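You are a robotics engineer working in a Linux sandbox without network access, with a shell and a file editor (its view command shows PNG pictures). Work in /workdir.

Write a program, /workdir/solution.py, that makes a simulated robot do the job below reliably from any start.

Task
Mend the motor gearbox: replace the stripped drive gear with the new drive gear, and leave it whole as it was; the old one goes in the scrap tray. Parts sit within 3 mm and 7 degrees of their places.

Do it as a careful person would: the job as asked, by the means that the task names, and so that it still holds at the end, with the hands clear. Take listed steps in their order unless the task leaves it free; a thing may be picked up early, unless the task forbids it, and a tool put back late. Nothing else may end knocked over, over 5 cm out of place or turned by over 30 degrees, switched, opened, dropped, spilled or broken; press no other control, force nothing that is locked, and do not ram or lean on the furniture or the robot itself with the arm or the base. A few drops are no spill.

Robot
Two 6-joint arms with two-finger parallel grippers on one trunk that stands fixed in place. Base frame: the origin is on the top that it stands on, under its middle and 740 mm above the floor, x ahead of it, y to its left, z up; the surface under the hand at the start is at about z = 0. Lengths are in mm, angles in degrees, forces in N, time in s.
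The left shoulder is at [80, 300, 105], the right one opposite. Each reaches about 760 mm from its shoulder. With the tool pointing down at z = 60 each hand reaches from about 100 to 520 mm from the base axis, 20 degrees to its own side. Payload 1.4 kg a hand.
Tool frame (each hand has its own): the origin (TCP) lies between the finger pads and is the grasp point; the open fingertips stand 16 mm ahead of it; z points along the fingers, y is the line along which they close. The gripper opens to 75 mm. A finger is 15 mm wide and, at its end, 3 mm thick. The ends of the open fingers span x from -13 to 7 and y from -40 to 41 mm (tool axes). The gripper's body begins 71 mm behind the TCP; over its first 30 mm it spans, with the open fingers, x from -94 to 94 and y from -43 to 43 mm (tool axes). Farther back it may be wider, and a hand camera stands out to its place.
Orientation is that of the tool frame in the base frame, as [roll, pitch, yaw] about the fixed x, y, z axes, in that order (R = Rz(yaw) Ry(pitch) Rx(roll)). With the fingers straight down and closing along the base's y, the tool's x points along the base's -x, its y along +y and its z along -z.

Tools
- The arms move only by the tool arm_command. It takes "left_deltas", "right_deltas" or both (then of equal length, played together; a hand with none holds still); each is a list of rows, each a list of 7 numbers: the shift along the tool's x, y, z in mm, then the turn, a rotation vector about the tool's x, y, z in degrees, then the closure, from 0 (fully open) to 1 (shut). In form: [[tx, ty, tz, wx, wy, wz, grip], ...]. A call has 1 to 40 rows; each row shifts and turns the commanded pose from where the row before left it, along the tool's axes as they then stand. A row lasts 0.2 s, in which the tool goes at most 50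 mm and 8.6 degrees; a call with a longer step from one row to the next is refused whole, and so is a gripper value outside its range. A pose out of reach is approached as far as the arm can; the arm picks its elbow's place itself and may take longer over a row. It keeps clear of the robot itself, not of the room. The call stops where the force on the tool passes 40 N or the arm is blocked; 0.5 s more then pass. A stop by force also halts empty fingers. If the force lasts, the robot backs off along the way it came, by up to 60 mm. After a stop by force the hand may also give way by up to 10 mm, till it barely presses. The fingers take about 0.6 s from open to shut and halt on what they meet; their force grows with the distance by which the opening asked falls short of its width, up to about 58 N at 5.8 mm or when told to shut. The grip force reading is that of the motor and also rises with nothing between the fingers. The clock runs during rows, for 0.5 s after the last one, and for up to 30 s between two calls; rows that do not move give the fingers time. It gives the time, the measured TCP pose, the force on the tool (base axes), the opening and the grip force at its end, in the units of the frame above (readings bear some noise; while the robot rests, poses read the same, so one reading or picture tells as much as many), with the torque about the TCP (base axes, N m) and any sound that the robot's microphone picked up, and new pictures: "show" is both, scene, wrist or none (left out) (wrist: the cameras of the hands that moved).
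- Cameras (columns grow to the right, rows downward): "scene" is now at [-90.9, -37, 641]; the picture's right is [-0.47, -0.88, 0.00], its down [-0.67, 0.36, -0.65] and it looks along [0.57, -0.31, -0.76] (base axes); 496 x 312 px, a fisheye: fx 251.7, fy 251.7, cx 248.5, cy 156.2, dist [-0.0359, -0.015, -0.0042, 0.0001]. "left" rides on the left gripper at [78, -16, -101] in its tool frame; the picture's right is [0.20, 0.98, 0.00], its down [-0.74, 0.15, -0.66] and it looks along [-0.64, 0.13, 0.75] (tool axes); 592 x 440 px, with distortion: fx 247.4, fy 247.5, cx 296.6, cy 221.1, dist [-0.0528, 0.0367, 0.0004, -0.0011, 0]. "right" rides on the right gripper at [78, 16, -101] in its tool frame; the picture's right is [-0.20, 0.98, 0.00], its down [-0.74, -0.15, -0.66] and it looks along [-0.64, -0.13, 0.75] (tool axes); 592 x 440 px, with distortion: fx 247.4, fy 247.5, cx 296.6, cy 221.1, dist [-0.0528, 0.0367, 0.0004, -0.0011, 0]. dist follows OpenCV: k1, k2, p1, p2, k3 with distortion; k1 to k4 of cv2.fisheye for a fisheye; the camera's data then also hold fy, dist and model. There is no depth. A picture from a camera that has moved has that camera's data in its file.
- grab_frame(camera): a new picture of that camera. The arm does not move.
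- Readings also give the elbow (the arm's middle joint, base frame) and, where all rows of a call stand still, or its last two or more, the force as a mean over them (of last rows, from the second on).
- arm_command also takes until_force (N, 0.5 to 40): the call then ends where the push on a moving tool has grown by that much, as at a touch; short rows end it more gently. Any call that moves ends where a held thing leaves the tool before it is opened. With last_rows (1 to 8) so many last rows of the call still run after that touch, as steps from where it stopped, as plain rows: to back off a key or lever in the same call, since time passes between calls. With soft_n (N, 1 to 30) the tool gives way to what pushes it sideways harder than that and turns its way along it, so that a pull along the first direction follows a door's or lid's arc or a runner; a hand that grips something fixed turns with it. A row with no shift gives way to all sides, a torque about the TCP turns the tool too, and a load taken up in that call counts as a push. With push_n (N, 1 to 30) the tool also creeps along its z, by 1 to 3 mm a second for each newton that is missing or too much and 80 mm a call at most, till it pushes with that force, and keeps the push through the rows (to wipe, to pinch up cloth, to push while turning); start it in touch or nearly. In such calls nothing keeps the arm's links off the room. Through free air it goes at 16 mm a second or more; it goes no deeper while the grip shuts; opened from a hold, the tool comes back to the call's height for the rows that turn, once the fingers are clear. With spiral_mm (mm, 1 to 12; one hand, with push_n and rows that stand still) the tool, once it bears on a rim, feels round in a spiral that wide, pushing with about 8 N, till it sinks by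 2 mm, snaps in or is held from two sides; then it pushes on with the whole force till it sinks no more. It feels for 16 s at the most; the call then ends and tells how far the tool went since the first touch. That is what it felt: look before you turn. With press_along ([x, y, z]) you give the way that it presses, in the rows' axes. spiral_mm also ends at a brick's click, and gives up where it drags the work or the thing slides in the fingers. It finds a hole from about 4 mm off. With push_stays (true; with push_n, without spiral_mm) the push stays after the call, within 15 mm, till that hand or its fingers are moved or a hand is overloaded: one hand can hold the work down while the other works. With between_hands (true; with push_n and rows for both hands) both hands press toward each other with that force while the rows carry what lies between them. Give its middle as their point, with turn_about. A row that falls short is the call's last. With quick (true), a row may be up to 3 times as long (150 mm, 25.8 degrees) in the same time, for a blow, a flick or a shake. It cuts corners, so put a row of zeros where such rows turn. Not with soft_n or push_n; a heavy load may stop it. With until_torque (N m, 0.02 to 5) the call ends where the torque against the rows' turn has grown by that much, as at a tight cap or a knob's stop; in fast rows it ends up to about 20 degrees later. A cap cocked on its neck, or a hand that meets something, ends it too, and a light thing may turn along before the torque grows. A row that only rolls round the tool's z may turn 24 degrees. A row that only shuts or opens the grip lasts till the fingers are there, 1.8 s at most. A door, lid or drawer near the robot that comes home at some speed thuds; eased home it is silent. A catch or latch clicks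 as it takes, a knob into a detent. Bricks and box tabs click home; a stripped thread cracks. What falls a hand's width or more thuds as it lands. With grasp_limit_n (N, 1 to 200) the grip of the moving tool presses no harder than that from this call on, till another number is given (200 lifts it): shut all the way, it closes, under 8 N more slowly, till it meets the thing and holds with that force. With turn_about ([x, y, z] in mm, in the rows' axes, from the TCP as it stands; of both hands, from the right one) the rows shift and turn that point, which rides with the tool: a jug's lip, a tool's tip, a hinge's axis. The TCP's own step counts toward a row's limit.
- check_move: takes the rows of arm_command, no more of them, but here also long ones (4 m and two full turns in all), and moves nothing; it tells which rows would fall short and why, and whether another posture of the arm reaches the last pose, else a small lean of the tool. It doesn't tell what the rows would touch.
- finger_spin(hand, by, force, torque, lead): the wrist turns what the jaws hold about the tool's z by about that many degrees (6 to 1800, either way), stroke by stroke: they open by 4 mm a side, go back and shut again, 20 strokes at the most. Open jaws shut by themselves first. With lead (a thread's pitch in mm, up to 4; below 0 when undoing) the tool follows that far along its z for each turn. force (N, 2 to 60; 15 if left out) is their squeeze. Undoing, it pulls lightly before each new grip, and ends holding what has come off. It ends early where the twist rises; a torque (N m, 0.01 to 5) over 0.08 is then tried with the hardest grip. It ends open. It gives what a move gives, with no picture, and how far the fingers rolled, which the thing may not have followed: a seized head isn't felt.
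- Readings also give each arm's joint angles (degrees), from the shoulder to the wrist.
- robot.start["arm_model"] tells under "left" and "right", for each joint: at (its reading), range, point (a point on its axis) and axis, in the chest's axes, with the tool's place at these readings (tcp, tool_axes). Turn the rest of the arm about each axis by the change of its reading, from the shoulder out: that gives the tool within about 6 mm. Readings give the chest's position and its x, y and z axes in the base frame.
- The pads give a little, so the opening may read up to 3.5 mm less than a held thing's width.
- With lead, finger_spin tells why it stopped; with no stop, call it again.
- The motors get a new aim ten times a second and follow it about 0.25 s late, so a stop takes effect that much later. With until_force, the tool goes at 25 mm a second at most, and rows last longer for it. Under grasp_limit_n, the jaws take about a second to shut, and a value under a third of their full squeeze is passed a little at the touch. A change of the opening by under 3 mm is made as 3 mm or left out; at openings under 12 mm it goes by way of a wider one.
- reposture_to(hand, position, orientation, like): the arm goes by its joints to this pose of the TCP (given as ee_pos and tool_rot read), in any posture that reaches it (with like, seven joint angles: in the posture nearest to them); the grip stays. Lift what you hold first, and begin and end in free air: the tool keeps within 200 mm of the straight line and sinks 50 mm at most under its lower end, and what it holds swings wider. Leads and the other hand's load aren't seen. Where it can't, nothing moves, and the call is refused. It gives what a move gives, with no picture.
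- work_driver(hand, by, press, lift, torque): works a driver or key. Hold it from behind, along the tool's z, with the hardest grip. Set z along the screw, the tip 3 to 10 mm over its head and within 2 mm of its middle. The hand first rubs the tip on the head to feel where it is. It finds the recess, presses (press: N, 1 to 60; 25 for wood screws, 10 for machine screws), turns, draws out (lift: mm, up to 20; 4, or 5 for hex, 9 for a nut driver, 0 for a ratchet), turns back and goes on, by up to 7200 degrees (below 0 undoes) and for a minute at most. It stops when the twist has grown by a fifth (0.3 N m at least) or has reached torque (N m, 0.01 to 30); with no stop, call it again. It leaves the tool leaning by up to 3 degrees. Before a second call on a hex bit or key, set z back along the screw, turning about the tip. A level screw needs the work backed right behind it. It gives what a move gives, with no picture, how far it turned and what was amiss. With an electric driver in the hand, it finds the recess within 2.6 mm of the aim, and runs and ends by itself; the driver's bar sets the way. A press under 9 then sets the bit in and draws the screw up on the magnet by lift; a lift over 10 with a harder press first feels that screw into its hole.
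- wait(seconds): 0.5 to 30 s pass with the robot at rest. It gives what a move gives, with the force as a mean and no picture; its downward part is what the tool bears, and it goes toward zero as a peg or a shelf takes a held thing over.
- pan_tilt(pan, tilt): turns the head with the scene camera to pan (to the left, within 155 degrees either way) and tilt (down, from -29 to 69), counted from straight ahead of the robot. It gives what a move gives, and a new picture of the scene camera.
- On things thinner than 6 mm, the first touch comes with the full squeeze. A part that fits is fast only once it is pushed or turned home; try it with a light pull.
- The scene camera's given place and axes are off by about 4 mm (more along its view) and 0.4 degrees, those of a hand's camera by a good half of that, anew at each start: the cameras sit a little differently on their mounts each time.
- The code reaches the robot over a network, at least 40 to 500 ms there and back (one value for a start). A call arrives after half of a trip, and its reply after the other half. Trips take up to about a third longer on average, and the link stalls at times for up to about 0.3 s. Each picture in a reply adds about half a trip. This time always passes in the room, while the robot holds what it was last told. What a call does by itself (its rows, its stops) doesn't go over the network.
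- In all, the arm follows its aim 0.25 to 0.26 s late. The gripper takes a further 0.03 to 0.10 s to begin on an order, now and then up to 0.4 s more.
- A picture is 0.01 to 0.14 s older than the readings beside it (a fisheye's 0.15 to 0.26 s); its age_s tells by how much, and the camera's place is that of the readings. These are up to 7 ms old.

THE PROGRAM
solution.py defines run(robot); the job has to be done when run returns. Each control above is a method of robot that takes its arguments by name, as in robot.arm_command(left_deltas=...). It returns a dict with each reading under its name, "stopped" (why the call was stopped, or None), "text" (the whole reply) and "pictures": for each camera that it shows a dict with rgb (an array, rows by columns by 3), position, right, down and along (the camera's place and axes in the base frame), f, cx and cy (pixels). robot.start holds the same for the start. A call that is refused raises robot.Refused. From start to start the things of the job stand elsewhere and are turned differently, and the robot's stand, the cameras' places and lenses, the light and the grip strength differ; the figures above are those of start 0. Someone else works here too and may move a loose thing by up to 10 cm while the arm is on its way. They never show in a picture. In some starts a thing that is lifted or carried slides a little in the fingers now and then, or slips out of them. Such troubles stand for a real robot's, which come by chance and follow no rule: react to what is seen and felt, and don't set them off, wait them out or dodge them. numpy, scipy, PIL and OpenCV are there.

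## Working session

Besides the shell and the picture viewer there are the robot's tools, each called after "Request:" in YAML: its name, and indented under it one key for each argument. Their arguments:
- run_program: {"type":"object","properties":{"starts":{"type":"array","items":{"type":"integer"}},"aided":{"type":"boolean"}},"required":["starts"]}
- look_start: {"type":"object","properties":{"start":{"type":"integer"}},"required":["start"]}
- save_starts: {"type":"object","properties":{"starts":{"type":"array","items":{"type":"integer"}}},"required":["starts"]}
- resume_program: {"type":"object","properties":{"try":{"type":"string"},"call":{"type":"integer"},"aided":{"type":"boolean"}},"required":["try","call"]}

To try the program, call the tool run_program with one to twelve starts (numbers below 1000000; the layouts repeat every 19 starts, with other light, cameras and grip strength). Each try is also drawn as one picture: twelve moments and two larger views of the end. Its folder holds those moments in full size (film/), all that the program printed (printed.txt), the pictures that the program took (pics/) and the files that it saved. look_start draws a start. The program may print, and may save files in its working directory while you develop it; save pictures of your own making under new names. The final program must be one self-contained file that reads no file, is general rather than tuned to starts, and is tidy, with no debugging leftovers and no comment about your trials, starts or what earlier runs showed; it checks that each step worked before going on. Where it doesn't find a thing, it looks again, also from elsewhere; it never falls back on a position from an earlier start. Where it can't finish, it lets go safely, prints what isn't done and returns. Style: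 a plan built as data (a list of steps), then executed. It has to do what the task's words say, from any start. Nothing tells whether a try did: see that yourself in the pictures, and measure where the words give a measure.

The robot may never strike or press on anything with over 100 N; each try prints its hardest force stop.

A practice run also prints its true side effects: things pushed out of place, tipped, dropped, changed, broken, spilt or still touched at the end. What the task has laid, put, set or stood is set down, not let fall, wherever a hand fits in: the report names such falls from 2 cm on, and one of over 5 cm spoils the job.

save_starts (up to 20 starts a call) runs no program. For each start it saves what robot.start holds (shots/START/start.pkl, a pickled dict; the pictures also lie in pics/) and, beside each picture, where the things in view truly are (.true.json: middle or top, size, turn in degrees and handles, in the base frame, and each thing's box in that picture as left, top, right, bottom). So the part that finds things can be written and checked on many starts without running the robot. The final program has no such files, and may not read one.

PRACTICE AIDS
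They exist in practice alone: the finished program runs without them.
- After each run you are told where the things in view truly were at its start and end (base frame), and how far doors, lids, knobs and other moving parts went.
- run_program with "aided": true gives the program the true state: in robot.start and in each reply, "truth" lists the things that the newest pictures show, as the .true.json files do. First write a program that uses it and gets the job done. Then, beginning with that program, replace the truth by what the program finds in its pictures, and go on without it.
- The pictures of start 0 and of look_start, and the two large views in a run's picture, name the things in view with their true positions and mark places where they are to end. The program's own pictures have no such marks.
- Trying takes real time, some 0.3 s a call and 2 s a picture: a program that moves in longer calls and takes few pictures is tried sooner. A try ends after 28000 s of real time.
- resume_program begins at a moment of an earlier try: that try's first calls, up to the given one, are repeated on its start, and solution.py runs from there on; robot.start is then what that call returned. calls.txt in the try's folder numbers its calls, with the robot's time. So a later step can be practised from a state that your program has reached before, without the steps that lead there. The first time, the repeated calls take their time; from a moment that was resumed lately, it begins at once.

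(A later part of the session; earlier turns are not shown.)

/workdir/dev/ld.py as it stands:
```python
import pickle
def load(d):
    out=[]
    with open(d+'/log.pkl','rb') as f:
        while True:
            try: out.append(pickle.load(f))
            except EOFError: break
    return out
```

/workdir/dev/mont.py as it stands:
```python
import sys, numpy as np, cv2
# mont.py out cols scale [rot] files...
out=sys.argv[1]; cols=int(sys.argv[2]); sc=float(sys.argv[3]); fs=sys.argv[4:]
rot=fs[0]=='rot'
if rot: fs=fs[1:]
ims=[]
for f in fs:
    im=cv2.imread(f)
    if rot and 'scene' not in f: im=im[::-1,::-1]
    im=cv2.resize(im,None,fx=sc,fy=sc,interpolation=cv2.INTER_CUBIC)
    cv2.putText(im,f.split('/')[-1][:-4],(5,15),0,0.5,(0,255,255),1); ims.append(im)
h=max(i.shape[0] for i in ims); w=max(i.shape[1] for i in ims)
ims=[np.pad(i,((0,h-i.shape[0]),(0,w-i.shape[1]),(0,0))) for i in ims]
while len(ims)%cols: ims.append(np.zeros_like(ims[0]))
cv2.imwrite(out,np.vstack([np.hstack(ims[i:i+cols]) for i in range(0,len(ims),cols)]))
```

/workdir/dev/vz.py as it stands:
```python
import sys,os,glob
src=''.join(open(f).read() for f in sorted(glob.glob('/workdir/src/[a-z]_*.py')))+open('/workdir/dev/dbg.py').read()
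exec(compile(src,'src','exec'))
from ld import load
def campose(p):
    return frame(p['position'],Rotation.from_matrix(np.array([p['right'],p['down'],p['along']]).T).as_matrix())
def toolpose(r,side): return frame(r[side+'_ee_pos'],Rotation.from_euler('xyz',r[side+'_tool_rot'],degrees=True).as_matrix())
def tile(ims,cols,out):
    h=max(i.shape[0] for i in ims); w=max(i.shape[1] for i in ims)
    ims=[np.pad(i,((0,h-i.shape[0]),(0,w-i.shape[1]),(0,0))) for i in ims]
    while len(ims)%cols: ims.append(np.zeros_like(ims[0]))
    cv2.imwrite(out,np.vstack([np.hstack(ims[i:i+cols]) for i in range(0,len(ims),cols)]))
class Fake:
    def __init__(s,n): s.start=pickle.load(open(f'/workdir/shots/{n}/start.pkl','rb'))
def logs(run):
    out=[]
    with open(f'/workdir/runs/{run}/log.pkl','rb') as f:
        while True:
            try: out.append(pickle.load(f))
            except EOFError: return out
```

View /tmp/m.jpg

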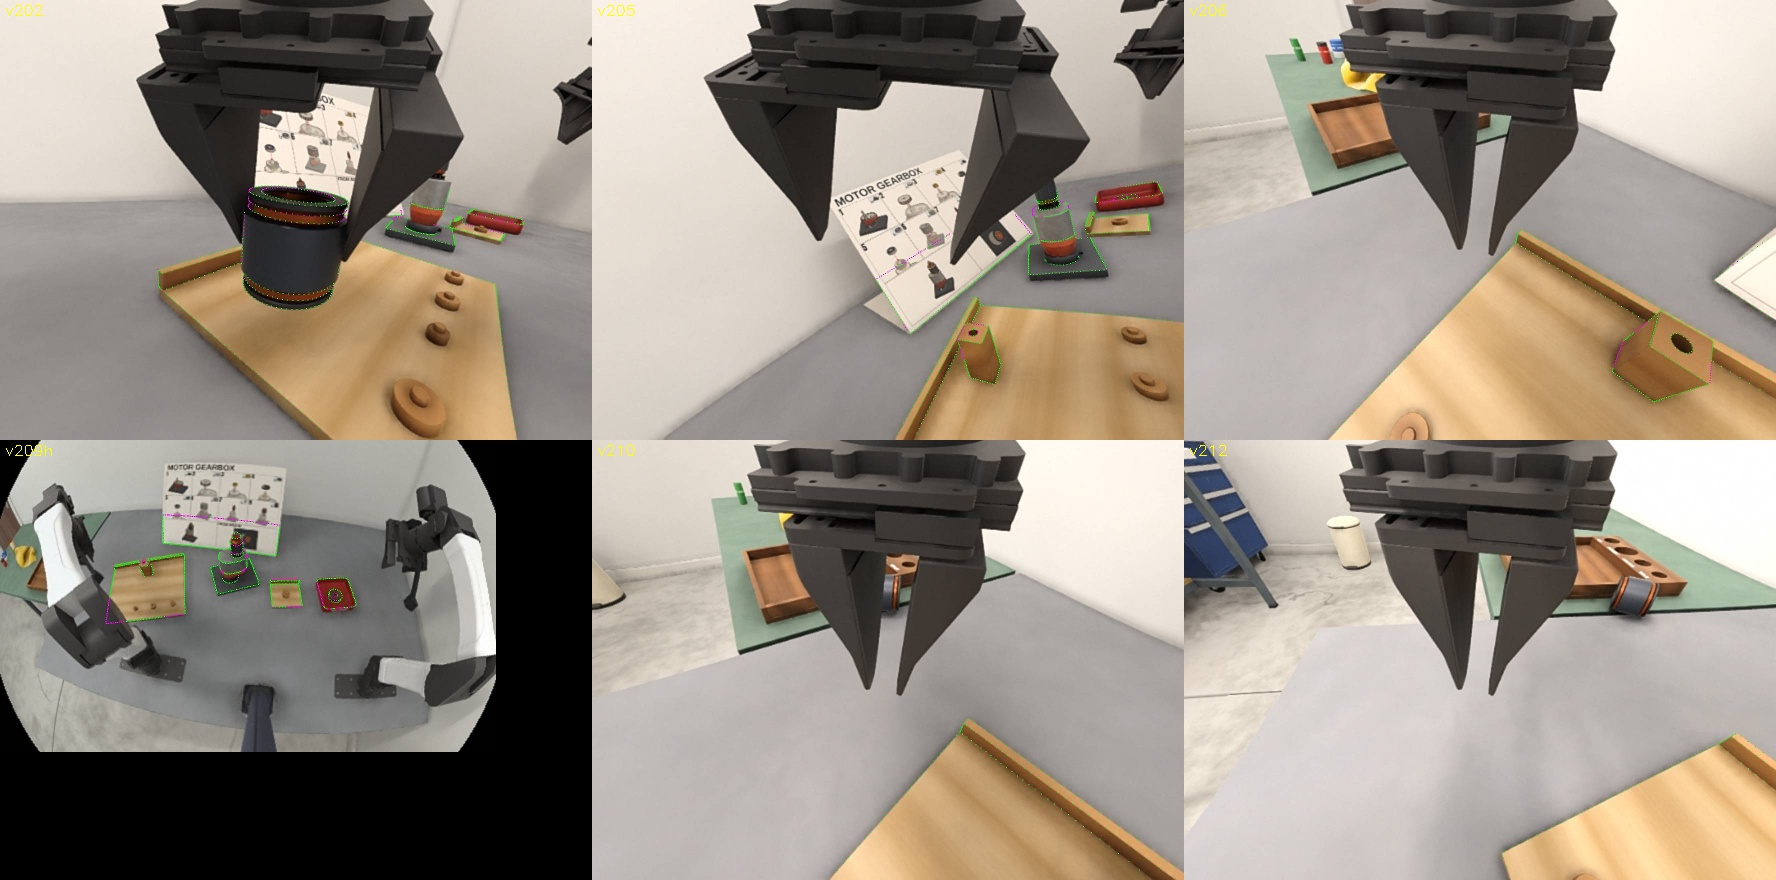

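```bash
cd /workdir/dev; python - <<'E'
from vz import *
L=logs('016_start20')
last=None
for tag,d in L:
    if tag=='look' and d['n']>=202:
        t=d['truth'].get('field coil')
        s=(t['centre'],t['tilt'],t['yaw'])
        if s!=last: print(d['n'],s)
        last=s
E
cd ../runs/016_start20; python ../../dev/crop.py 2>&1 | tail -2; cat ../../dev/crop.py; python - <<'E'
import cv2,numpy as np
a=cv2.imread('v212.jpg'); b=cv2.imread('v213.jpg')
cv2.imwrite('/tmp/m.jpg',np.hstack([cv2.resize(a[200:500,600:1184],None,fx=1.5,fy=1.5),cv2.resize(b,None,fx=450/880,fy=450/880)]))
E
```

```text
202 ([272.0, 505.0, 81.0], 0, 12.0)
205 ([404.0, 782.0, 27.0], 90, -124.0)
206 ([410.0, 791.0, 27.0], 90, -124.0)
        ~~~~~~~~^^^
IndexError: list index out of range
import sys, numpy as np, cv2
# crop.py out scale gamma file:x0,y0,x1,y1 ...   (coordinates in the upright picture)
out=sys.argv[1]; sc=float(sys.argv[2]); g=float(sys.argv[3]); ims=[]
for a in sys.argv[4:]:
    f,b=a.split(':'); x0,y0,x1,y1=map(int,b.split(','))
    im=cv2.imread(f)
    if 'scene' not in f: im=im[::-1,::-1]
    im=cv2.resize(im[y0:y1,x0:x1],None,fx=sc,fy=sc,interpolation=cv2.INTER_CUBIC)
    ims.append((255*(im/255.)**g).astype(np.uint8))
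h=max(i.shape[0] for i in ims)
cv2.imwrite(out,np.hstack([np.pad(i,((0,h-i.shape[0]),(0,4),(0,0))) for i in ims]))
```

View /tmp/m.jpg

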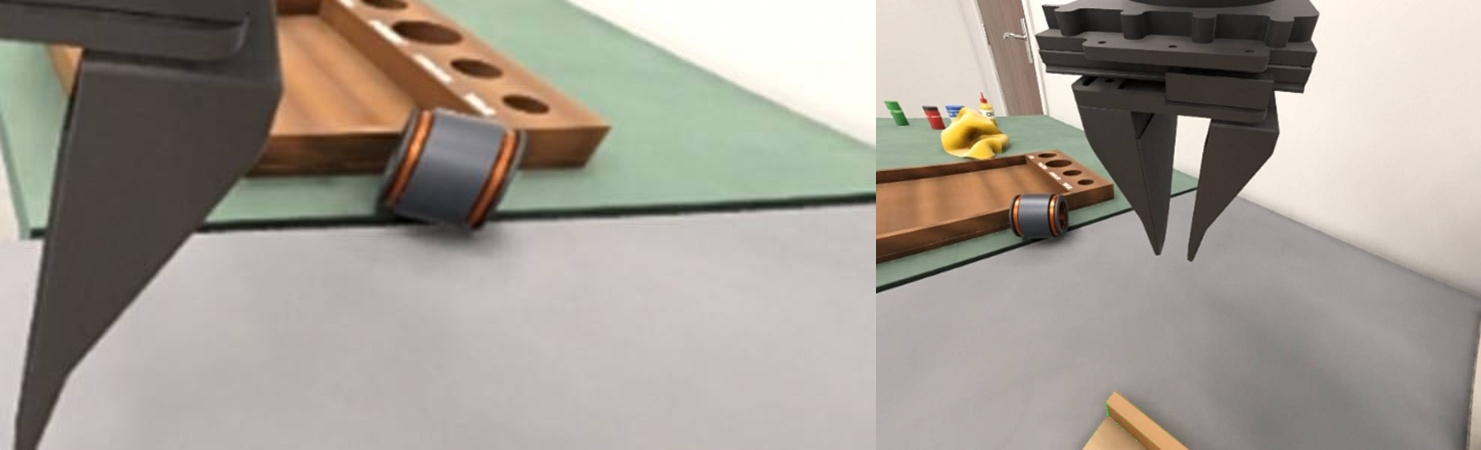

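```bash
cd /workdir/runs; for d in 01[0-9]_*; do f=$d/notes.txt; [ -f $f ] || continue; awk -v d=$d '/^>> move/{m=$0} /^>> (take|put|seize)/{s=$0} /left the tool/{print d, "|", m, "|", s, "|", substr($0,1,190), ($0 ~ /thud/ ? "THUD" : "")}' $f; done | sed 's/the held thing.*tool;[^T]*//' | cut -c1-260; ls -d 01[0-9]_* | wc -l; ls -d */ | cut -c1-3 | sort | uniq -c | tr '\n' ' '
```

```text
011_start0 |  | >> take left new gear #117 |   #125 arm_command 6 {'show': 'wrist'} t 471.7 left [348.8, -40.5, 61.3] F [-1.5, 1.4, -0.5] w 10.1 0.0 stopped in row 6 (left hand): 
011_start0 |  | >> take left new gear #117 | !! take left new gear the left hand was stopped: stopped in row 6 (left hand): 
015_start0 | >> move armature rest #34 | >> put left rest #39 |   #40 arm_command 26 {'show': 'wrist'} t 175.5 left [374.5, 284.5, 244.3] F [0.6, -0.3, 1.1] w 0.0 44.4 stopped in row 12 (left hand): THUD
015_start8 | >> move cover case #175 | >> seize left cover 52.52621840022584 #175 |   #182 arm_command 9 {'show': 'wrist'} t 664.0 left [296.0, 359.1, 92.2] F [-0.5, 0.0, -0.6] w 0.0 38.2 stopped in row 7 (left hand): 
016_start20 | >> move coil case #188 | >> put left case #192 |   #193 arm_command 36 {'show': 'wrist'} t 754.0 left [289.6, 502.3, 202.3] F [-1.0, -0.5, -0.5] w 0.0 43.6 stopped in row 7 (left hand): 
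016_start20 | >> move coil case #197 | >> put left case #202 |   #203 arm_command 40 {} t 813.6 left [281.5, 519.8, 248.2] F [0.2, -0.8, -0.6] w 0.0 43.2 stopped in row 9 (left hand): THUD
39
      1 002       1 003       3 004       1 005       1 006       1 007       2 008      12 009       1 010      12 011       8 012       1 013       1 014       4 015      12 016 
```

```bash
cd /workdir/runs; for d in 009_* 011_* 012_*; do echo "$d: $(grep -h -i -E 'slip|thud|left the tool|not where' $d/printed.txt | cut -c1-110 | head -4 | tr '\n' ';')"; done; grep -h -B3 -A3 -i -E 'slipped' 009_*/notes.txt 011_*/notes.txt 012_*/notes.txt | grep -E 'arm_command|slipped' | cut -c1-170 | head -50
```

```text
009_start0: #16 take left coil - the left hand was stopped: stopped in row 5 (left hand): the held thing left the tool; th;Stopped, as the left hand was stopped: stopped in row 5 (left hand): the held thing left the tool; the command;
009_start1: #70 settle left 1.3 spacer - the case is not where it was;Stopped, as the case is not where it was. Not done: move spacer board; move old gear tray; move new gear case;;
009_start10: 
009_start11: 
009_start12: #166 put left case - the case is not where it was;Stopped, as the case is not where it was. Not done: move cover case; move armature case; move coil case; end;
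009_start2: 
009_start3: #92 put left case - the left hand was stopped: stopped in row 13 (left hand): the held thing left the tool; th;Stopped, as the left hand was stopped: stopped in row 13 (left hand): the held thing left the tool; the comman;
009_start5: #113 take left spacer - the spacer is not where it was;Stopped, as the spacer is not where it was. Not done: move spacer case; move ratchet case; move bearing case; ;
009_start6: #57 take left bearing - the bearing is not where it was;Stopped, as the bearing is not where it was. Not done: move bearing board; move ratchet board; move spacer boa;
009_start7: #107 put left case - the new gear is not where it was;Stopped, as the new gear is not where it was. Not done: move new gear case; move spacer case; move ratchet cas;
009_start8: 
009_start9: #136 take left cover - the cover is not where it was;Stopped, as the cover is not where it was. Not done: move cover case; move armature case; move coil case; end;
011_start0: #125 take left new gear - the left hand was stopped: stopped in row 6 (left hand): the held thing left the too;FAIL new gear the left hand was stopped: stopped in row 6 (left hand): the held thing left the tool; the comma;
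011_start1: 
011_start13: 
011_start15: 
011_start2: 
011_start3: 
011_start4: 
011_start5: 
011_start6: #64 take left bearing - the bearing is not where it was;FAIL bearing the bearing is not where it was;
011_start7: 
011_start8: 
011_start9: 
012_start0: 
012_start1: #157 settle left 0.9 case - the case is not where it was;move new gear to case: the case is not where it was;#233 settle left 0.9 case - the case is not where it was;move armature to case: the case is not where it was;
012_start3: 
012_start4: 
012_start5: 
012_start6: 
012_start7: #158 settle left 1.3 cover - the cover is not where it was;move cover to case: the cover is not where it was;
012_start8: 
```

```bash
cd /workdir/runs; awk '/>> move cover case/{p=1} /move armature case/{p=0} p' 016_start17/notes.txt | awk '/>> put/{p=1} p' | cut -c1-250; echo; awk '/>> move old gear tray/{p=1} /move new gear case/{p=0} p' 016_start21/notes.txt | awk '/>> put/{p=1} p' | cut -c1-250
```

```text
>> put left case #159
>> park right #159
  #160 arm_command 40 {} t 668.4 left [357.9, 191.5, 165.9] F [-0.2, 0.2, -0.7] w 55.6 55.7  
  #161 arm_command 6 {'show': 'wrist'} t 670.2 left [361.5, 180.8, 146.1] F [0.0, -0.7, 0.1] w 55.4 54.9  
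LOOK 161 left 6.2s case 0.40 cover 0.79 ratchet 0.22 old gear 0.66 new gear 0.34 spares 0.97 tray 0.79 moved [-0.3  0.5 -0.7  0.2  0.1 -0. ] held [ 0.  0. -0.  0. -0. -0.] ERR case[-1.2  3.5 -0. ] t0/0.0 cover[ 1.3 -0.2 -0.5] t2/2.3
>> settle left 0.9 case #161
  #162 arm_command 4 {'show': 'wrist'} t 677.8 left [358.9, 179.0, 142.1] F [-2.2, 0.0, -2.4] w 55.4 55.4  
LOOK 162 left 3.6s case 0.40 cover 0.75 ratchet 0.11 old gear 0.72 new gear 0.39 spares 0.97 tray 0.80 moved [ 0.8  1.2  0.4  0.  -0.1  0.2] held [ 0.  0. -0. -0. -0. -0.] ERR case[-1.2  3.5 -0. ] t0/0.0 cover[2.2 0.3 0. ] t1/0.2
  #163 arm_command 1 {'show': 'wrist'} t 682.4 left [359.2, 179.4, 142.1] F [0.6, -0.5, -1.1] w 55.4 54.8  
LOOK 163 left 2.5s case 0.37 cover 0.76 ratchet 0.09 old gear 0.77 new gear 0.39 spares 0.97 tray 0.81 moved [-0.6 -0.2 -0.3  0.1  0.1 -0.1] held [-0. -0. -0. -0.  0. -0.] ERR case[-1.3  3.7 -0. ] t0/0.0 cover[ 1.7  0.1 -0.3] t1/0.2
  #164 arm_command 1 {'show': 'wrist'} t 685.7 left [359.1, 180.0, 140.7] F [-0.4, -0.2, -1.6] w 55.4 55.0  
LOOK 164 left 2.3s case 0.40 cover 0.77 ratchet 0.21 old gear 0.69 new gear 0.41 spares 0.96 tray 0.82 moved [-0.2 -0.4  0.2 -0.  -0.  -0.1] held [ 0.  0. -0.  0.  0. -0.] ERR case[-1.3  3.7 -0. ] t0/0.0 cover[ 1.4  0.3 -0.5] t1/0.2
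<< settle [-0.3 -0.5 -0.2  0.   0.2  0.1] 9s
>> lower left 2.5 False #164
  #165 arm_command 6 {'show': 'wrist'} t 689.9 left [357.5, 180.7, 115.4] F [0.9, -0.8, -0.3] w 55.4 55.2  
LOOK 165 left 0.6s case 0.51 cover 0.70 old gear 0.88 new gear 0.75 spares 0.97 tray 0.81 moved [-0.3 -0.1  0.   0.1  0.  -0. ] held [ 0. -0. -0. -0. -0. -0.] ERR case[-1.4  3.8 -0. ] t0/0.0 cover[1.6 0.8 0.3] t1/0.2
<< lower [-2.   0.  -0.4  0.   0.2  0.1] 1s
>> lower left 2.5 False #165
  #166 arm_command 4 {'show': 'wrist'} t 692.0 left [358.2, 180.0, 105.1] F [-0.5, 0.3, -2.3] w 55.4 55.4  
LOOK 166 left 0.6s case 0.50 cover 0.73 old gear 0.85 spares 0.96 tray 0.82 moved [-0.   0.5 -0.   0.1  0.   0.1] held [ 0.1 -0.   0.  -0.1 -0.1 -0. ] ERR case[-1.3  3.8 -0. ] t0/0.0 cover[1.4 0.6 0.1] t1/0.2
<< lower [-1.2 -0.2  1.3 -0.   0.1  0.1] 1s
>> lower left 3 True #166
  #167 arm_command 5 {'show': 'wrist'} t 694.5 left [357.9, 179.7, 100.0] F [-2.5, 1.8, 6.2] w 55.4 54.9  
LOOK 167 left 0.6s case 0.51 cover 0.75 old gear 0.85 spares 0.97 tray 0.83 moved [ 0.5 -0.1  0.7 -0.1 -0.1  0. ] held [-0.2 -0.1  0.  -0.1  0.  -0. ] ERR case[-1.4  3.9 -0. ] t0/0.0 cover[ 1.5  0.2 -0.3] t0/0.3
  #168 arm_command 4 {'show': 'wrist'} t 696.7 left [359.5, 179.5, 99.8] F [-1.6, 1.6, 4.0] w 55.4 55.5  
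LOOK 168 left 0.5s case 0.55 cover 0.77 old gear 0.87 spares 0.96 tray 0.82 moved [-0.2 -0.   0.1 -0.   0.   0. ] held [ 0.2  0.  -0.  -0.  -0.1 -0. ] ERR case[-1.4  3.9 -0. ] t0/0.0 cover[ 1.3 -0.3 -0.4] t0/0.8
>> feel left 2 #168
  #169 arm_command 19 {'show': 'wrist'} t 701.7 left [359.7, 179.1, 100.3] F [-1.7, 0.9, 1.7] w 55.4 55.0  
LOOK 169 left 0.5s case 0.53 cover 0.77 old gear 0.84 spares 0.98 tray 0.83 moved [-0.1  0.5 -0.1  0.   0.   0.1] held [ 0.1 -0.  -0.  -0.1 -0.1  0. ] ERR case[-1.4  3.9 -0. ] t0/0.0 cover[ 1.3 -0.2 -0. ] t0/0.4
>> feel left 3 #169
  #170 arm_command 19 {'show': 'wrist'} t 706.7 left [359.5, 179.2, 100.6] F [-1.3, 1.5, 1.1] w 55.4 55.5  
LOOK 170 left 0.4s case 0.48 cover 0.73 old gear 0.84 spares 0.97 tray 0.83 moved [ 0.1  0.3 -0.   0.  -0.   0.1] held [ 0.2 -0.   0.  -0.1 -0.1  0. ] ERR case[-1.3  3.9 -0. ] t0/0.0 cover[1.2 0.1 0.2] t0/0.4
>> feel left 4.5 #170
  #171 arm_command 19 {'show': 'wrist'} t 711.6 left [358.7, 180.0, 100.7] F [-1.8, 1.0, 0.6] w 55.4 55.3  
LOOK 171 left 0.6s case 0.52 cover 0.83 old gear 0.84 spares 0.98 tray 0.84 moved [ 0.1  0.6 -0.1  0.1  0.   0.1] held [-0.4 -0.1  0.  -0.1  0.1  0. ] ERR case[-1.3  3.9 -0. ] t0/0.0 cover[1.  0.7 0.3] t0/0.3
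>> feel left 6 #171
  #172 arm_command 19 {'show': 'wrist'} t 716.7 left [361.0, 176.9, 96.9] F [-0.2, -1.1, -1.5] w 55.4 55.2  
LOOK 172 left 0.6s case 0.52 cover 0.78 old gear 0.87 spares 0.99 tray 0.82 moved [-0.1  0.4 -0.1  0.1  0.   0. ] held [-0.5 -0.1  0.  -0.1  0.1  0. ] ERR case[-1.3  3.8 -0. ] t0/0.0 cover[0.1 0.6 0.4] t0/0.6
<< lower [ 1.4 -2.2  1.6 -0.5 -0.4 -0.5] 4s
  #173 arm_command 3 {} t 718.6 left [360.0, 177.5, 95.8] F [0.7, 0.9, 7.6] w 55.4 54.8  
  #174 arm_command 3 {} t 719.8 left [359.8, 178.2, 94.9] F [0.1, -0.5, 11.9] w 55.4 55.4  
  #175 arm_command 3 {} t 721.0 left [359.0, 178.0, 94.6] F [1.9, -0.4, 13.5] w 55.4 55.3  
  #176 arm_command 3 {} t 722.1 left [358.6, 178.9, 93.8] F [1.7, -1.2, 16.2] w 55.4 55.3  
  #177 arm_command 3 {} t 723.3 left [357.6, 178.7, 91.2] F [-0.2, -0.8, 19.3] w 55.4 54.9  
  #178 arm_command 3 {} t 724.5 left [356.8, 179.8, 87.0] F [3.7, -0.8, 22.6] w 55.4 55.1   heard: snap
  #179 arm_command 8 {} t 726.7 left [361.5, 176.1, 95.9] F [1.4, 0.8, -2.0] w 55.4 55.4  
  #180 arm_command 4 {} t 728.0 left [361.6, 176.2, 95.9] F [-0.6, 0.2, -0.2] w 73.5 0.2  
  #181 arm_command 7 {'show': 'wrist'} t 730.0 left [361.3, 176.9, 149.7] F [-0.3, -0.3, -0.4] w 73.5 0.0  
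LOOK 181 left 1.2s case 0.50 cover 0.81 old gear 0.63 spares 0.95 tray 0.81 moved [-0.7  2.5 -0.4  0.1  0.3  0.4]  ERR case[-1.2  3.6 -0. ] t0/0.0 cover[-0.4  2.9 -0.2] t0/0.0
<< put ('case', array([ 0.,  0., 62.]), 0) 23s

>> put right tray #95
>> park left #95
  #96 arm_command 31 {'show': 'wrist'} t 409.1 right [314.0, -275.0, 49.6] F [0.0, -0.4, -0.7] w 42.0 54.8  
LOOK 96 right 1.2s old gear 0.52 new gear 0.62 spares 0.95 tray 0.90 moved [ 0.2  0.5 -0.3  0.1 -0.   0.1] held [-0. -0.  0.  0.  0.  0.] ERR old gear[0.6 2.  1.9] t0/3.8 tray[ 1.4  1.2 -0. ] t0/0.0
>> settle right 3 tray #96
  #97 arm_command 5 {'show': 'wrist'} t 412.2 right [315.8, -274.1, 26.8] F [0.5, 0.5, -0.7] w 42.0 54.7  
LOOK 97 right 1.2s old gear 0.51 new gear 0.67 spares 0.98 tray 0.87 moved [-0.1 -0.5 -0.1  0.1 -0.  -0. ] held [-0.   0.1 -0.1  0.   0.  -0. ] ERR old gear[0.2 2.2 1.6] t3/0.5 tray[ 1.6  1.4 -0. ] t0/0.0
<< settle [-0.4 -1.3  0.6  0.4  0.1  0.2] 1s
>> lower right 7 True #97
  #98 arm_command 5 {'show': 'wrist'} t 415.3 right [315.9, -273.4, 20.1] F [-0.3, -0.6, 6.3] w 42.0 55.1  
LOOK 98 right 0.5s old gear 0.63 new gear 0.66 spares 0.99 tray 0.84 moved [ 0.3 -0.3  0.2  0.  -0.1 -0.1] held [-0.  -0.  -0.1  0.   0.2  0. ] ERR old gear[0.7 1.6 1.2] t2/0.3 tray[ 1.6  1.4 -0. ] t0/0.0
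<< lower [ 0.  -0.8  2.2 -0.3  0.   0.1] 1s
  #99 arm_command 4 {} t 417.4 right [316.8, -274.8, 20.6] F [-1.3, -0.2, 1.8] w 60.0 0.1  
  #100 arm_command 5 {'show': 'wrist'} t 419.2 right [317.6, -274.6, 47.2] F [-0.6, 0.2, -0.6] w 60.0 0.1  
LOOK 100 right 1.1s old gear 0.59 new gear 0.65 spares 0.97 tray 0.67 moved [-0.3 -0.3 -0.3 -0.   0.1 -0. ]  ERR old gear[ 2.6  1.  -0. ] t0/0.0 tray[ 2.6 -0.6 -0. ] t0/0.0
<< put ('tray', array([0., 0., 4.]), 0) 6s
>> move old gear tray #216
>> park left #216
>> park right #216
  #217 arm_command 12 {} t 838.5 right [290.3, -300.3, 231.6] F [1.0, 0.0, -0.1] w 60.0 0.1  
```

```bash
cd /workdir/runs; grep -E '^LOOK|>> move' 016_start17/notes.txt | awk '/move new gear case/{p=1} /move armature case/{p=0} p' | sed -E 's/held \[[^]]*\]//; s/(board|rest|spares|tray|coil|armature|old gear) [01]\.[0-9]+ //g' | cut -c1-200 | head -60; cd 016_start17; python ../../dev/mont.py /tmp/m.jpg 2 0.7 v161.jpg v165.jpg
```

```text
>> move new gear case #106
LOOK 107 left 0.6s case 0.56 new gear 0.48 moved [-1.1 -0.1 -1.   0.   0.3  0.1]  ERR new gear[-0.5  1.1  0.1] t0/0.0 spares[-0.8  1.1  0. ] t0/0.0
LOOK 108 left 1.0s case 0.60 new gear 0.45 moved [ 0.1  0.2  0.4  0.  -0.  -0. ]  ERR new gear[-0.4  1.1  0.1] t0/0.0 spares[-0.7  1.1  0. ] t0/0.0
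LOOK 109 left 0.7s case 0.59 new gear 0.41 moved [ 0.5  0.7 -0.2  0.   0.   0.1]  ERR new gear[-0.5  1.1  0.1] t0/0.0 spares[-0.8  1.1  0. ] t0/0.0
LOOK 111 left 1.2s case 0.57 new gear 0.59 moved [-0.9 -0.1 -0.6  0.1  0.1 -0. ]  ERR new gear[-0.2  1.   0.4] t1/0.7 spares[-0.8  1.1  0. ] t0/0.0
LOOK 112 left 2.9s case 0.57 cover 0.66 new gear 0.65 moved [ 0.5 -1.2 -0.7 -0.  -0.1 -0.2]  ERR case[ 0.9  1.3 -0. ] t0/0.0 new gear[ 1.5  1.3 -0.9] t0/0.3
LOOK 113 left 1.3s case 0.57 cover 0.54 new gear 0.63 moved [-0.   0.  -0.1  0.   0.   0. ]  ERR case[ 0.9  1.3 -0. ] t0/0.0 new gear[ 1.2  1.  -0.7] t0/0.1
LOOK 114 left 0.3s case 0.59 cover 0.55 new gear 0.58 moved [ 0.1  0.   0.1  0.  -0.  -0. ]  ERR case[ 0.9  1.3 -0. ] t0/0.0 new gear[ 1.9  0.6 -0.8] t0/0.1
LOOK 115 left 1.6s case 0.56 cover 0.57 new gear 0.40 moved [ 0.4  0.1  0.2 -0.  -0.1  0.1]  ERR case[ 0.9  1.3 -0. ] t0/0.0 new gear[ 1.1  1.4 -1. ] t0/0.3
LOOK 117 left 0.6s case 0.55 cover 0.61 new gear 0.52 moved [ 0.2  0.  -0.3 -0.  -0.   0.1]  ERR case[ 0.9  1.3 -0. ] t0/0.0 new gear[0.7 1.2 0. ] t0/0.0
>> move spacer case #117
LOOK 118 left 2.4s cover 0.43 bearing 0.63 moved [-0.2  0.5 -0.1  0.1  0.1  0. ]  ERR spacer[ 0.2  0.5 -0.4] t0/0.0 board[ 0.8  0.9 -0. ] t0/0.0
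LOOK 119 left 3.1s cover 0.37 bearing 0.66 ratchet 0.33 moved [-0.   0.7  1.   0.1 -0.1  0.1]  ERR board[ 0.8  0.6 -0. ] t0/0.0
LOOK 120 left 3.9s cover 0.31 bearing 0.93 ratchet 0.32 moved [-0.2 -0.6 -0.6 -0.1  0.1 -0. ]  ERR board[ 0.8  0.8 -0. ] t0/0.0
LOOK 121 left 4.6s cover 0.48 bearing 0.93 ratchet 0.25 moved [-0.  -0.3 -0.3  0.   0.1 -0.1]  ERR board[ 0.8  0.9 -0. ] t0/0.0
LOOK 123 left 2.2s cover 0.57 bearing 0.79 ratchet 0.65 spacer 0.49 moved [-0.   0.4 -0.1  0.  -0.1 -0. ]  ERR spacer[ 0.8  0.2 -0.8] t0/0.1 board[ 0.9  0.8 -0. ] t0/0.0
LOOK 124 left 4.4s case 0.12 cover 0.48 spacer 0.65 new gear 0.41 moved [ 0.2  0.6 -0.3 -0.   0.1  0.2]  ERR case[ 0.5  1.2 -0. ] t0/0.0 spacer[ 0.5  0.8 -0.6] t0/0.2
LOOK 125 left 2.0s case 0.44 cover 0.37 spacer 0.77 new gear 0.44 moved [-0.   0.   0.1 -0.   0.  -0. ]  ERR case[ 0.3  1.3 -0. ] t0/0.0 spacer[ 0.4  1.1 -0.6] t0/0.2
LOOK 126 left 2.2s case 0.38 cover 0.50 spacer 0.85 new gear 0.38 moved [ 0.  -0.   0.1 -0.  -0.   0. ]  ERR case[ 0.2  1.4 -0. ] t0/0.0 spacer[ 0.6  1.4 -0.2] t0/0.3
LOOK 127 left 1.5s case 0.50 cover 0.00 spacer 0.67 new gear 0.20 moved [-0.2 -0.4  0.3 -0.1  0.  -0.1]  ERR case[ 0.2  1.4 -0. ] t0/0.0 spacer[ 0.4  1.5 -0.5] t0/0.3
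LOOK 129 left 2.3s case 0.42 cover 0.35 spacer 0.66 new gear 0.37 moved [-0.4 -0.3 -0.2  0.   0.1 -0.1]  ERR case[ 0.2  1.5 -0. ] t0/0.0 spacer[ 0.1  1.2 -0.4] t0/0.0
>> move ratchet case #129
LOOK 130 left 2.5s cover 0.26 ratchet 0.90 moved [ 0.2 -0.   0.2 -0.  -0.1 -0. ]  ERR ratchet[ 1.   2.4 -1.2] t0/0.0 board[ 0.7  1.9 -0. ] t0/0.0
LOOK 131 left 1.8s cover 0.23 ratchet 0.75 moved [-0.2  0.4  0.2  0.1  0.   0.1]  ERR ratchet[ 1.2  2.3 -1.2] t0/0.0 board[ 0.9  1.8 -0. ] t0/0.0
LOOK 132 left 1.9s cover 0.24 ratchet 0.80 moved [-0.8  0.4 -0.4 -0.   0.1  0.2]  ERR ratchet[ 1.4  2.  -1.2] t0/0.0 board[ 1.1  1.4 -0. ] t0/0.0
LOOK 134 left 2.7s cover 0.29 ratchet 0.82 moved [ 0.7 -0.4  0.1 -0.  -0.1 -0.2]  ERR ratchet[ 1.   1.4 -0.2] t0/0.6 board[ 0.9  1.5 -0. ] t0/0.0
LOOK 136 left 2.1s case 0.59 ratchet 0.79 spacer 0.65 new gear 0.37 moved [ 0.4  1.1 -0.2  0.2 -0.   0.1]  ERR case[ 0.6  0.7 -0. ] t0/0.0 ratchet[ 1.5  0.8 -0.3] t1/0.4
LOOK 137 left 0.4s case 0.59 ratchet 0.78 spacer 0.51 new gear 0.32 moved [ 0.1  0.3  0.2 -0.  -0.   0.1]  ERR case[ 0.6  0.8 -0. ] t0/0.0 ratchet[ 0.4  0.6 -0.8] t0/0.1
LOOK 138 left 0.6s case 0.61 ratchet 0.76 spacer 0.41 new gear 0.19 moved [-0.2 -0.2  0.2 -0.1  0.  -0. ]  ERR case[ 0.5  0.8 -0. ] t0/0.0 ratchet[ 0.7  0.5 -1.3] t0/0.2
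LOOK 139 left 1.0s case 0.64 ratchet 0.66 new gear 0.17 moved [ 0.   0.3 -0.   0.1  0.  -0. ]  ERR case[ 0.6  0.8 -0. ] t0/0.0 ratchet[ 0.4  0.5 -1.2] t0/0.2
LOOK 141 left 0.7s case 0.59 ratchet 0.74 new gear 0.16 moved [-0.1  0.1 -0.3  0.   0.   0.1]  ERR case[ 0.6  0.8 -0. ] t0/0.0 ratchet[ 0.5  0.6 -1.2] t0/0.0
>> move bearing case #141
LOOK 142 left 0.9s bearing 0.79 moved [ 0.6  0.4 -0.2  0.1 -0.1 -0. ]  ERR bearing[ 0.   1.7 -0.1] t0/0.0 board[ 0.7  1.8 -0. ] t0/0.0
LOOK 143 left 0.5s bearing 0.76 moved [-0.3  0.1  0.4 -0.   0.   0.1]  ERR bearing[ 0.2  1.5 -0.1] t0/0.0 board[ 0.8  1.7 -0. ] t0/0.0
LOOK 144 left 0.6s bearing 0.75 moved [-0.1 -0.1 -0.2  0.1  0.1 -0. ]  ERR bearing[ 0.2  1.7 -0.1] t0/0.0 board[ 0.8  1.9 -0. ] t0/0.0
LOOK 146 left 1.8s bearing 0.67 moved [-0.2  1.  -0.9  0.  -0.1  0.2]  ERR bearing[ 1.   1.6 -0.4] t0/0.2 board[ 1.   1.6 -0. ] t0/0.0
LOOK 147 left 3.8s case 0.57 bearing 0.66 ratchet 0.79 new gear 0.22 moved [0.1 1.  0.1 0.2 0.  0.2]  ERR case[ 0.8  1.  -0. ] t0/0.0 bearing[ 0.6  1.  -0.1] t0/0.2
LOOK 148 left 3.5s case 0.54 bearing 0.73 ratchet 0.73 new gear 0.20 moved [-0.1 -0.5  0.8 -0.  -0.1 -0.2]  ERR case[ 0.7  1.  -0. ] t0/0.0 bearing[ 1.1  1.  -0.2] t0/0.2
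LOOK 149 left 1.0s case 0.51 bearing 0.77 ratchet 0.75 new gear 0.26 moved [-0.4 -0.7 -0.1  0.   0.  -0.1]  ERR case[ 0.7  1.1 -0. ] t0/0.0 bearing[0.4 0.7 0.1] t0/0.0
LOOK 150 left 0.7s case 0.52 bearing 0.77 ratchet 0.74 new gear 0.26 moved [-0.3  0.  -0.2  0.   0.1  0. ]  ERR case[ 0.7  1.1 -0. ] t0/0.0 bearing[ 0.6  0.7 -0.8] t0/0.1
LOOK 151 left 1.3s case 0.57 bearing 0.72 ratchet 0.76 new gear 0.24 moved [ 0.1  0.5 -0.1  0.   0.   0.1]  ERR case[ 0.7  1.1 -0. ] t0/0.0 bearing[ 0.7  1.1 -0.7] t0/0.1
LOOK 152 left 1.0s case 0.54 bearing 0.72 ratchet 0.77 new gear 0.20 moved [-0.2 -0.5  0.3 -0.  -0.  -0.1]  ERR case[ 0.7  1.1 -0. ] t0/0.0 bearing[ 0.6  1.5 -0.4] t0/0.2
LOOK 154 left 0.8s case 0.51 bearing 0.82 ratchet 0.68 new gear 0.33 moved [-0.1  0.1  0.3  0.  -0.  -0. ]  ERR case[ 0.6  1.2 -0. ] t0/0.0 bearing[ 0.4  1.5 -0.1] t0/0.0
>> move cover case #154
LOOK 155 left 0.8s cover 0.61 moved [ 0.8 -0.5  0.7 -0.2 -0.3  0. ]  ERR cover[ 1.   1.8 -0.3] t0/0.0 board[ 1.   1.9 -0. ] t0/0.0
LOOK 156 left 0.4s cover 0.58 moved [-0.4 -0.3 -0.7 -0.2  0.1  0. ]  ERR cover[ 1.1  1.7 -0.4] t0/0.0 board[ 1.   1.7 -0. ] t0/0.0
LOOK 157 left 0.7s cover 0.47 moved [ 0.4 -0.1  0.3 -0.  -0.1 -0. ]  ERR cover[ 1.   1.7 -0.4] t0/0.0 board[ 0.9  1.7 -0. ] t0/0.0
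LOOK 159 left 0.8s cover 0.79 moved [ 0.   0.3 -0.3 -0.  -0.   0.1]  ERR cover[ 1.1  1.5 -0. ] t0/0.5 board[ 1.   1.6 -0. ] t0/0.0
LOOK 161 left 6.2s case 0.40 cover 0.79 ratchet 0.22 new gear 0.34 moved [-0.3  0.5 -0.7  0.2  0.1 -0. ]  ERR case[-1.2  3.5 -0. ] t0/0.0 cover[ 1.3 -0.2 -0.5] t2/2.3
LOOK 162 left 3.6s case 0.40 cover 0.75 ratchet 0.11 new gear 0.39 moved [ 0.8  1.2  0.4  0.  -0.1  0.2]  ERR case[-1.2  3.5 -0. ] t0/0.0 cover[2.2 0.3 0. ] t1/0.2
LOOK 163 left 2.5s case 0.37 cover 0.76 ratchet 0.09 new gear 0.39 moved [-0.6 -0.2 -0.3  0.1  0.1 -0.1]  ERR case[-1.3  3.7 -0. ] t0/0.0 cover[ 1.7  0.1 -0.3] t1/0.2
LOOK 164 left 2.3s case 0.40 cover 0.77 ratchet 0.21 new gear 0.41 moved [-0.2 -0.4  0.2 -0.  -0.  -0.1]  ERR case[-1.3  3.7 -0. ] t0/0.0 cover[ 1.4  0.3 -0.5] t1/0.2
LOOK 165 left 0.6s case 0.51 cover 0.70 new gear 0.75 moved [-0.3 -0.1  0.   0.1  0.  -0. ]  ERR case[-1.4  3.8 -0. ] t0/0.0 cover[1.6 0.8 0.3] t1/0.2
LOOK 166 left 0.6s case 0.50 cover 0.73 moved [-0.   0.5 -0.   0.1  0.   0.1]  ERR case[-1.3  3.8 -0. ] t0/0.0 cover[1.4 0.6 0.1] t1/0.2
LOOK 167 left 0.6s case 0.51 cover 0.75 moved [ 0.5 -0.1  0.7 -0.1 -0.1  0. ]  ERR case[-1.4  3.9 -0. ] t0/0.0 cover[ 1.5  0.2 -0.3] t0/0.3
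LOOK 168 left 0.5s case 0.55 cover 0.77 moved [-0.2 -0.   0.1 -0.   0.   0. ]  ERR case[-1.4  3.9 -0. ] t0/0.0 cover[ 1.3 -0.3 -0.4] t0/0.8
LOOK 169 left 0.5s case 0.53 cover 0.77 moved [-0.1  0.5 -0.1  0.   0.   0.1]  ERR case[-1.4  3.9 -0. ] t0/0.0 cover[ 1.3 -0.2 -0. ] t0/0.4
LOOK 170 left 0.4s case 0.48 cover 0.73 moved [ 0.1  0.3 -0.   0.  -0.   0.1]  ERR case[-1.3  3.9 -0. ] t0/0.0 cover[1.2 0.1 0.2] t0/0.4
LOOK 171 left 0.6s case 0.52 cover 0.83 moved [ 0.1  0.6 -0.1  0.1  0.   0.1]  ERR case[-1.3  3.9 -0. ] t0/0.0 cover[1.  0.7 0.3] t0/0.3
LOOK 172 left 0.6s case 0.52 cover 0.78 moved [-0.1  0.4 -0.1  0.1  0.   0. ]  ERR case[-1.3  3.8 -0. ] t0/0.0 cover[0.1 0.6 0.4] t0/0.6
```

View /tmp/m.jpg

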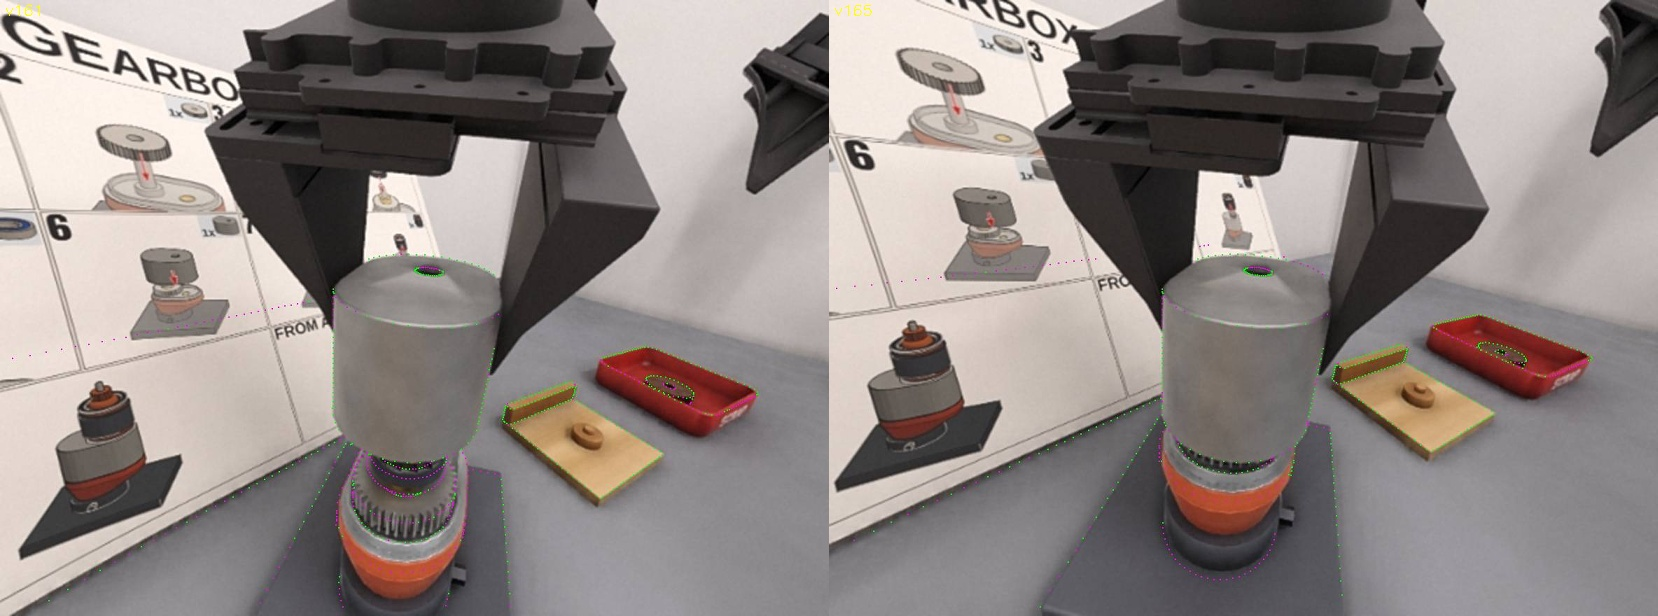

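```bash
cd /workdir/runs/016_start17; ls pics | grep -E '^16[01]'; python - <<'E'
import cv2,numpy as np
a=cv2.imread('v161.jpg')[560:880,440:720]; b=cv2.imread('pics/161_left.png')
b=b[::-1,::-1][280:440,220:360]
c=cv2.imread('v147.jpg')[440:880,400:800]
cv2.imwrite('/tmp/m.jpg',np.hstack([cv2.resize(a,None,fx=2.2,fy=2.2,interpolation=cv2.INTER_CUBIC),cv2.resize(b,None,fx=4.4,fy=4.4,interpolation=cv2.INTER_CUBIC),cv2.resize(c,(640,704),interpolation=cv2.INTER_CUBIC)]))
E
```

```text
160_left.json
160_left.png[ WARN:0@0.016] global loadsave.cpp:275 findDecoder imread_('pics/161_left.png'): can't open/read file: check file path/integrity
Traceback (most recent call last):
  File "<stdin>", line 3, in <module>
TypeError: 'NoneType' object is not subscriptable
```

View /tmp/m.jpg

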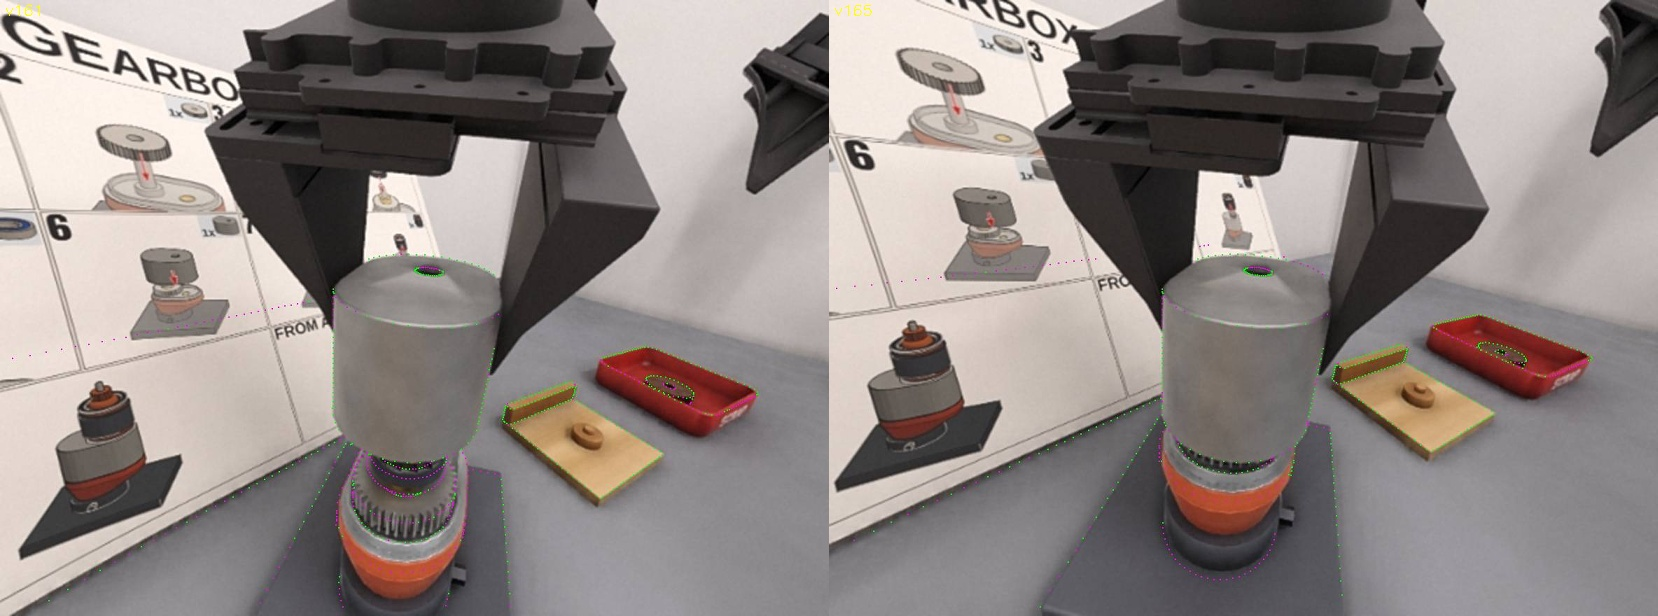

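```bash
cd /workdir/runs/016_start17; python - <<'E'
import cv2,numpy as np
a=cv2.imread('v161.jpg')[560:880,440:720]; b=cv2.imread('pics/160_left.png')
b=b[::-1,::-1][280:440,220:360]
c=cv2.imread('v147.jpg')[440:880,400:800]
cv2.imwrite('/tmp/m.jpg',np.hstack([cv2.resize(a,(616,704),interpolation=cv2.INTER_CUBIC),cv2.resize(b,(616,704),interpolation=cv2.INTER_CUBIC),cv2.resize(c,(640,704),interpolation=cv2.INTER_CUBIC)]))
E
```

```text
(no output)
```

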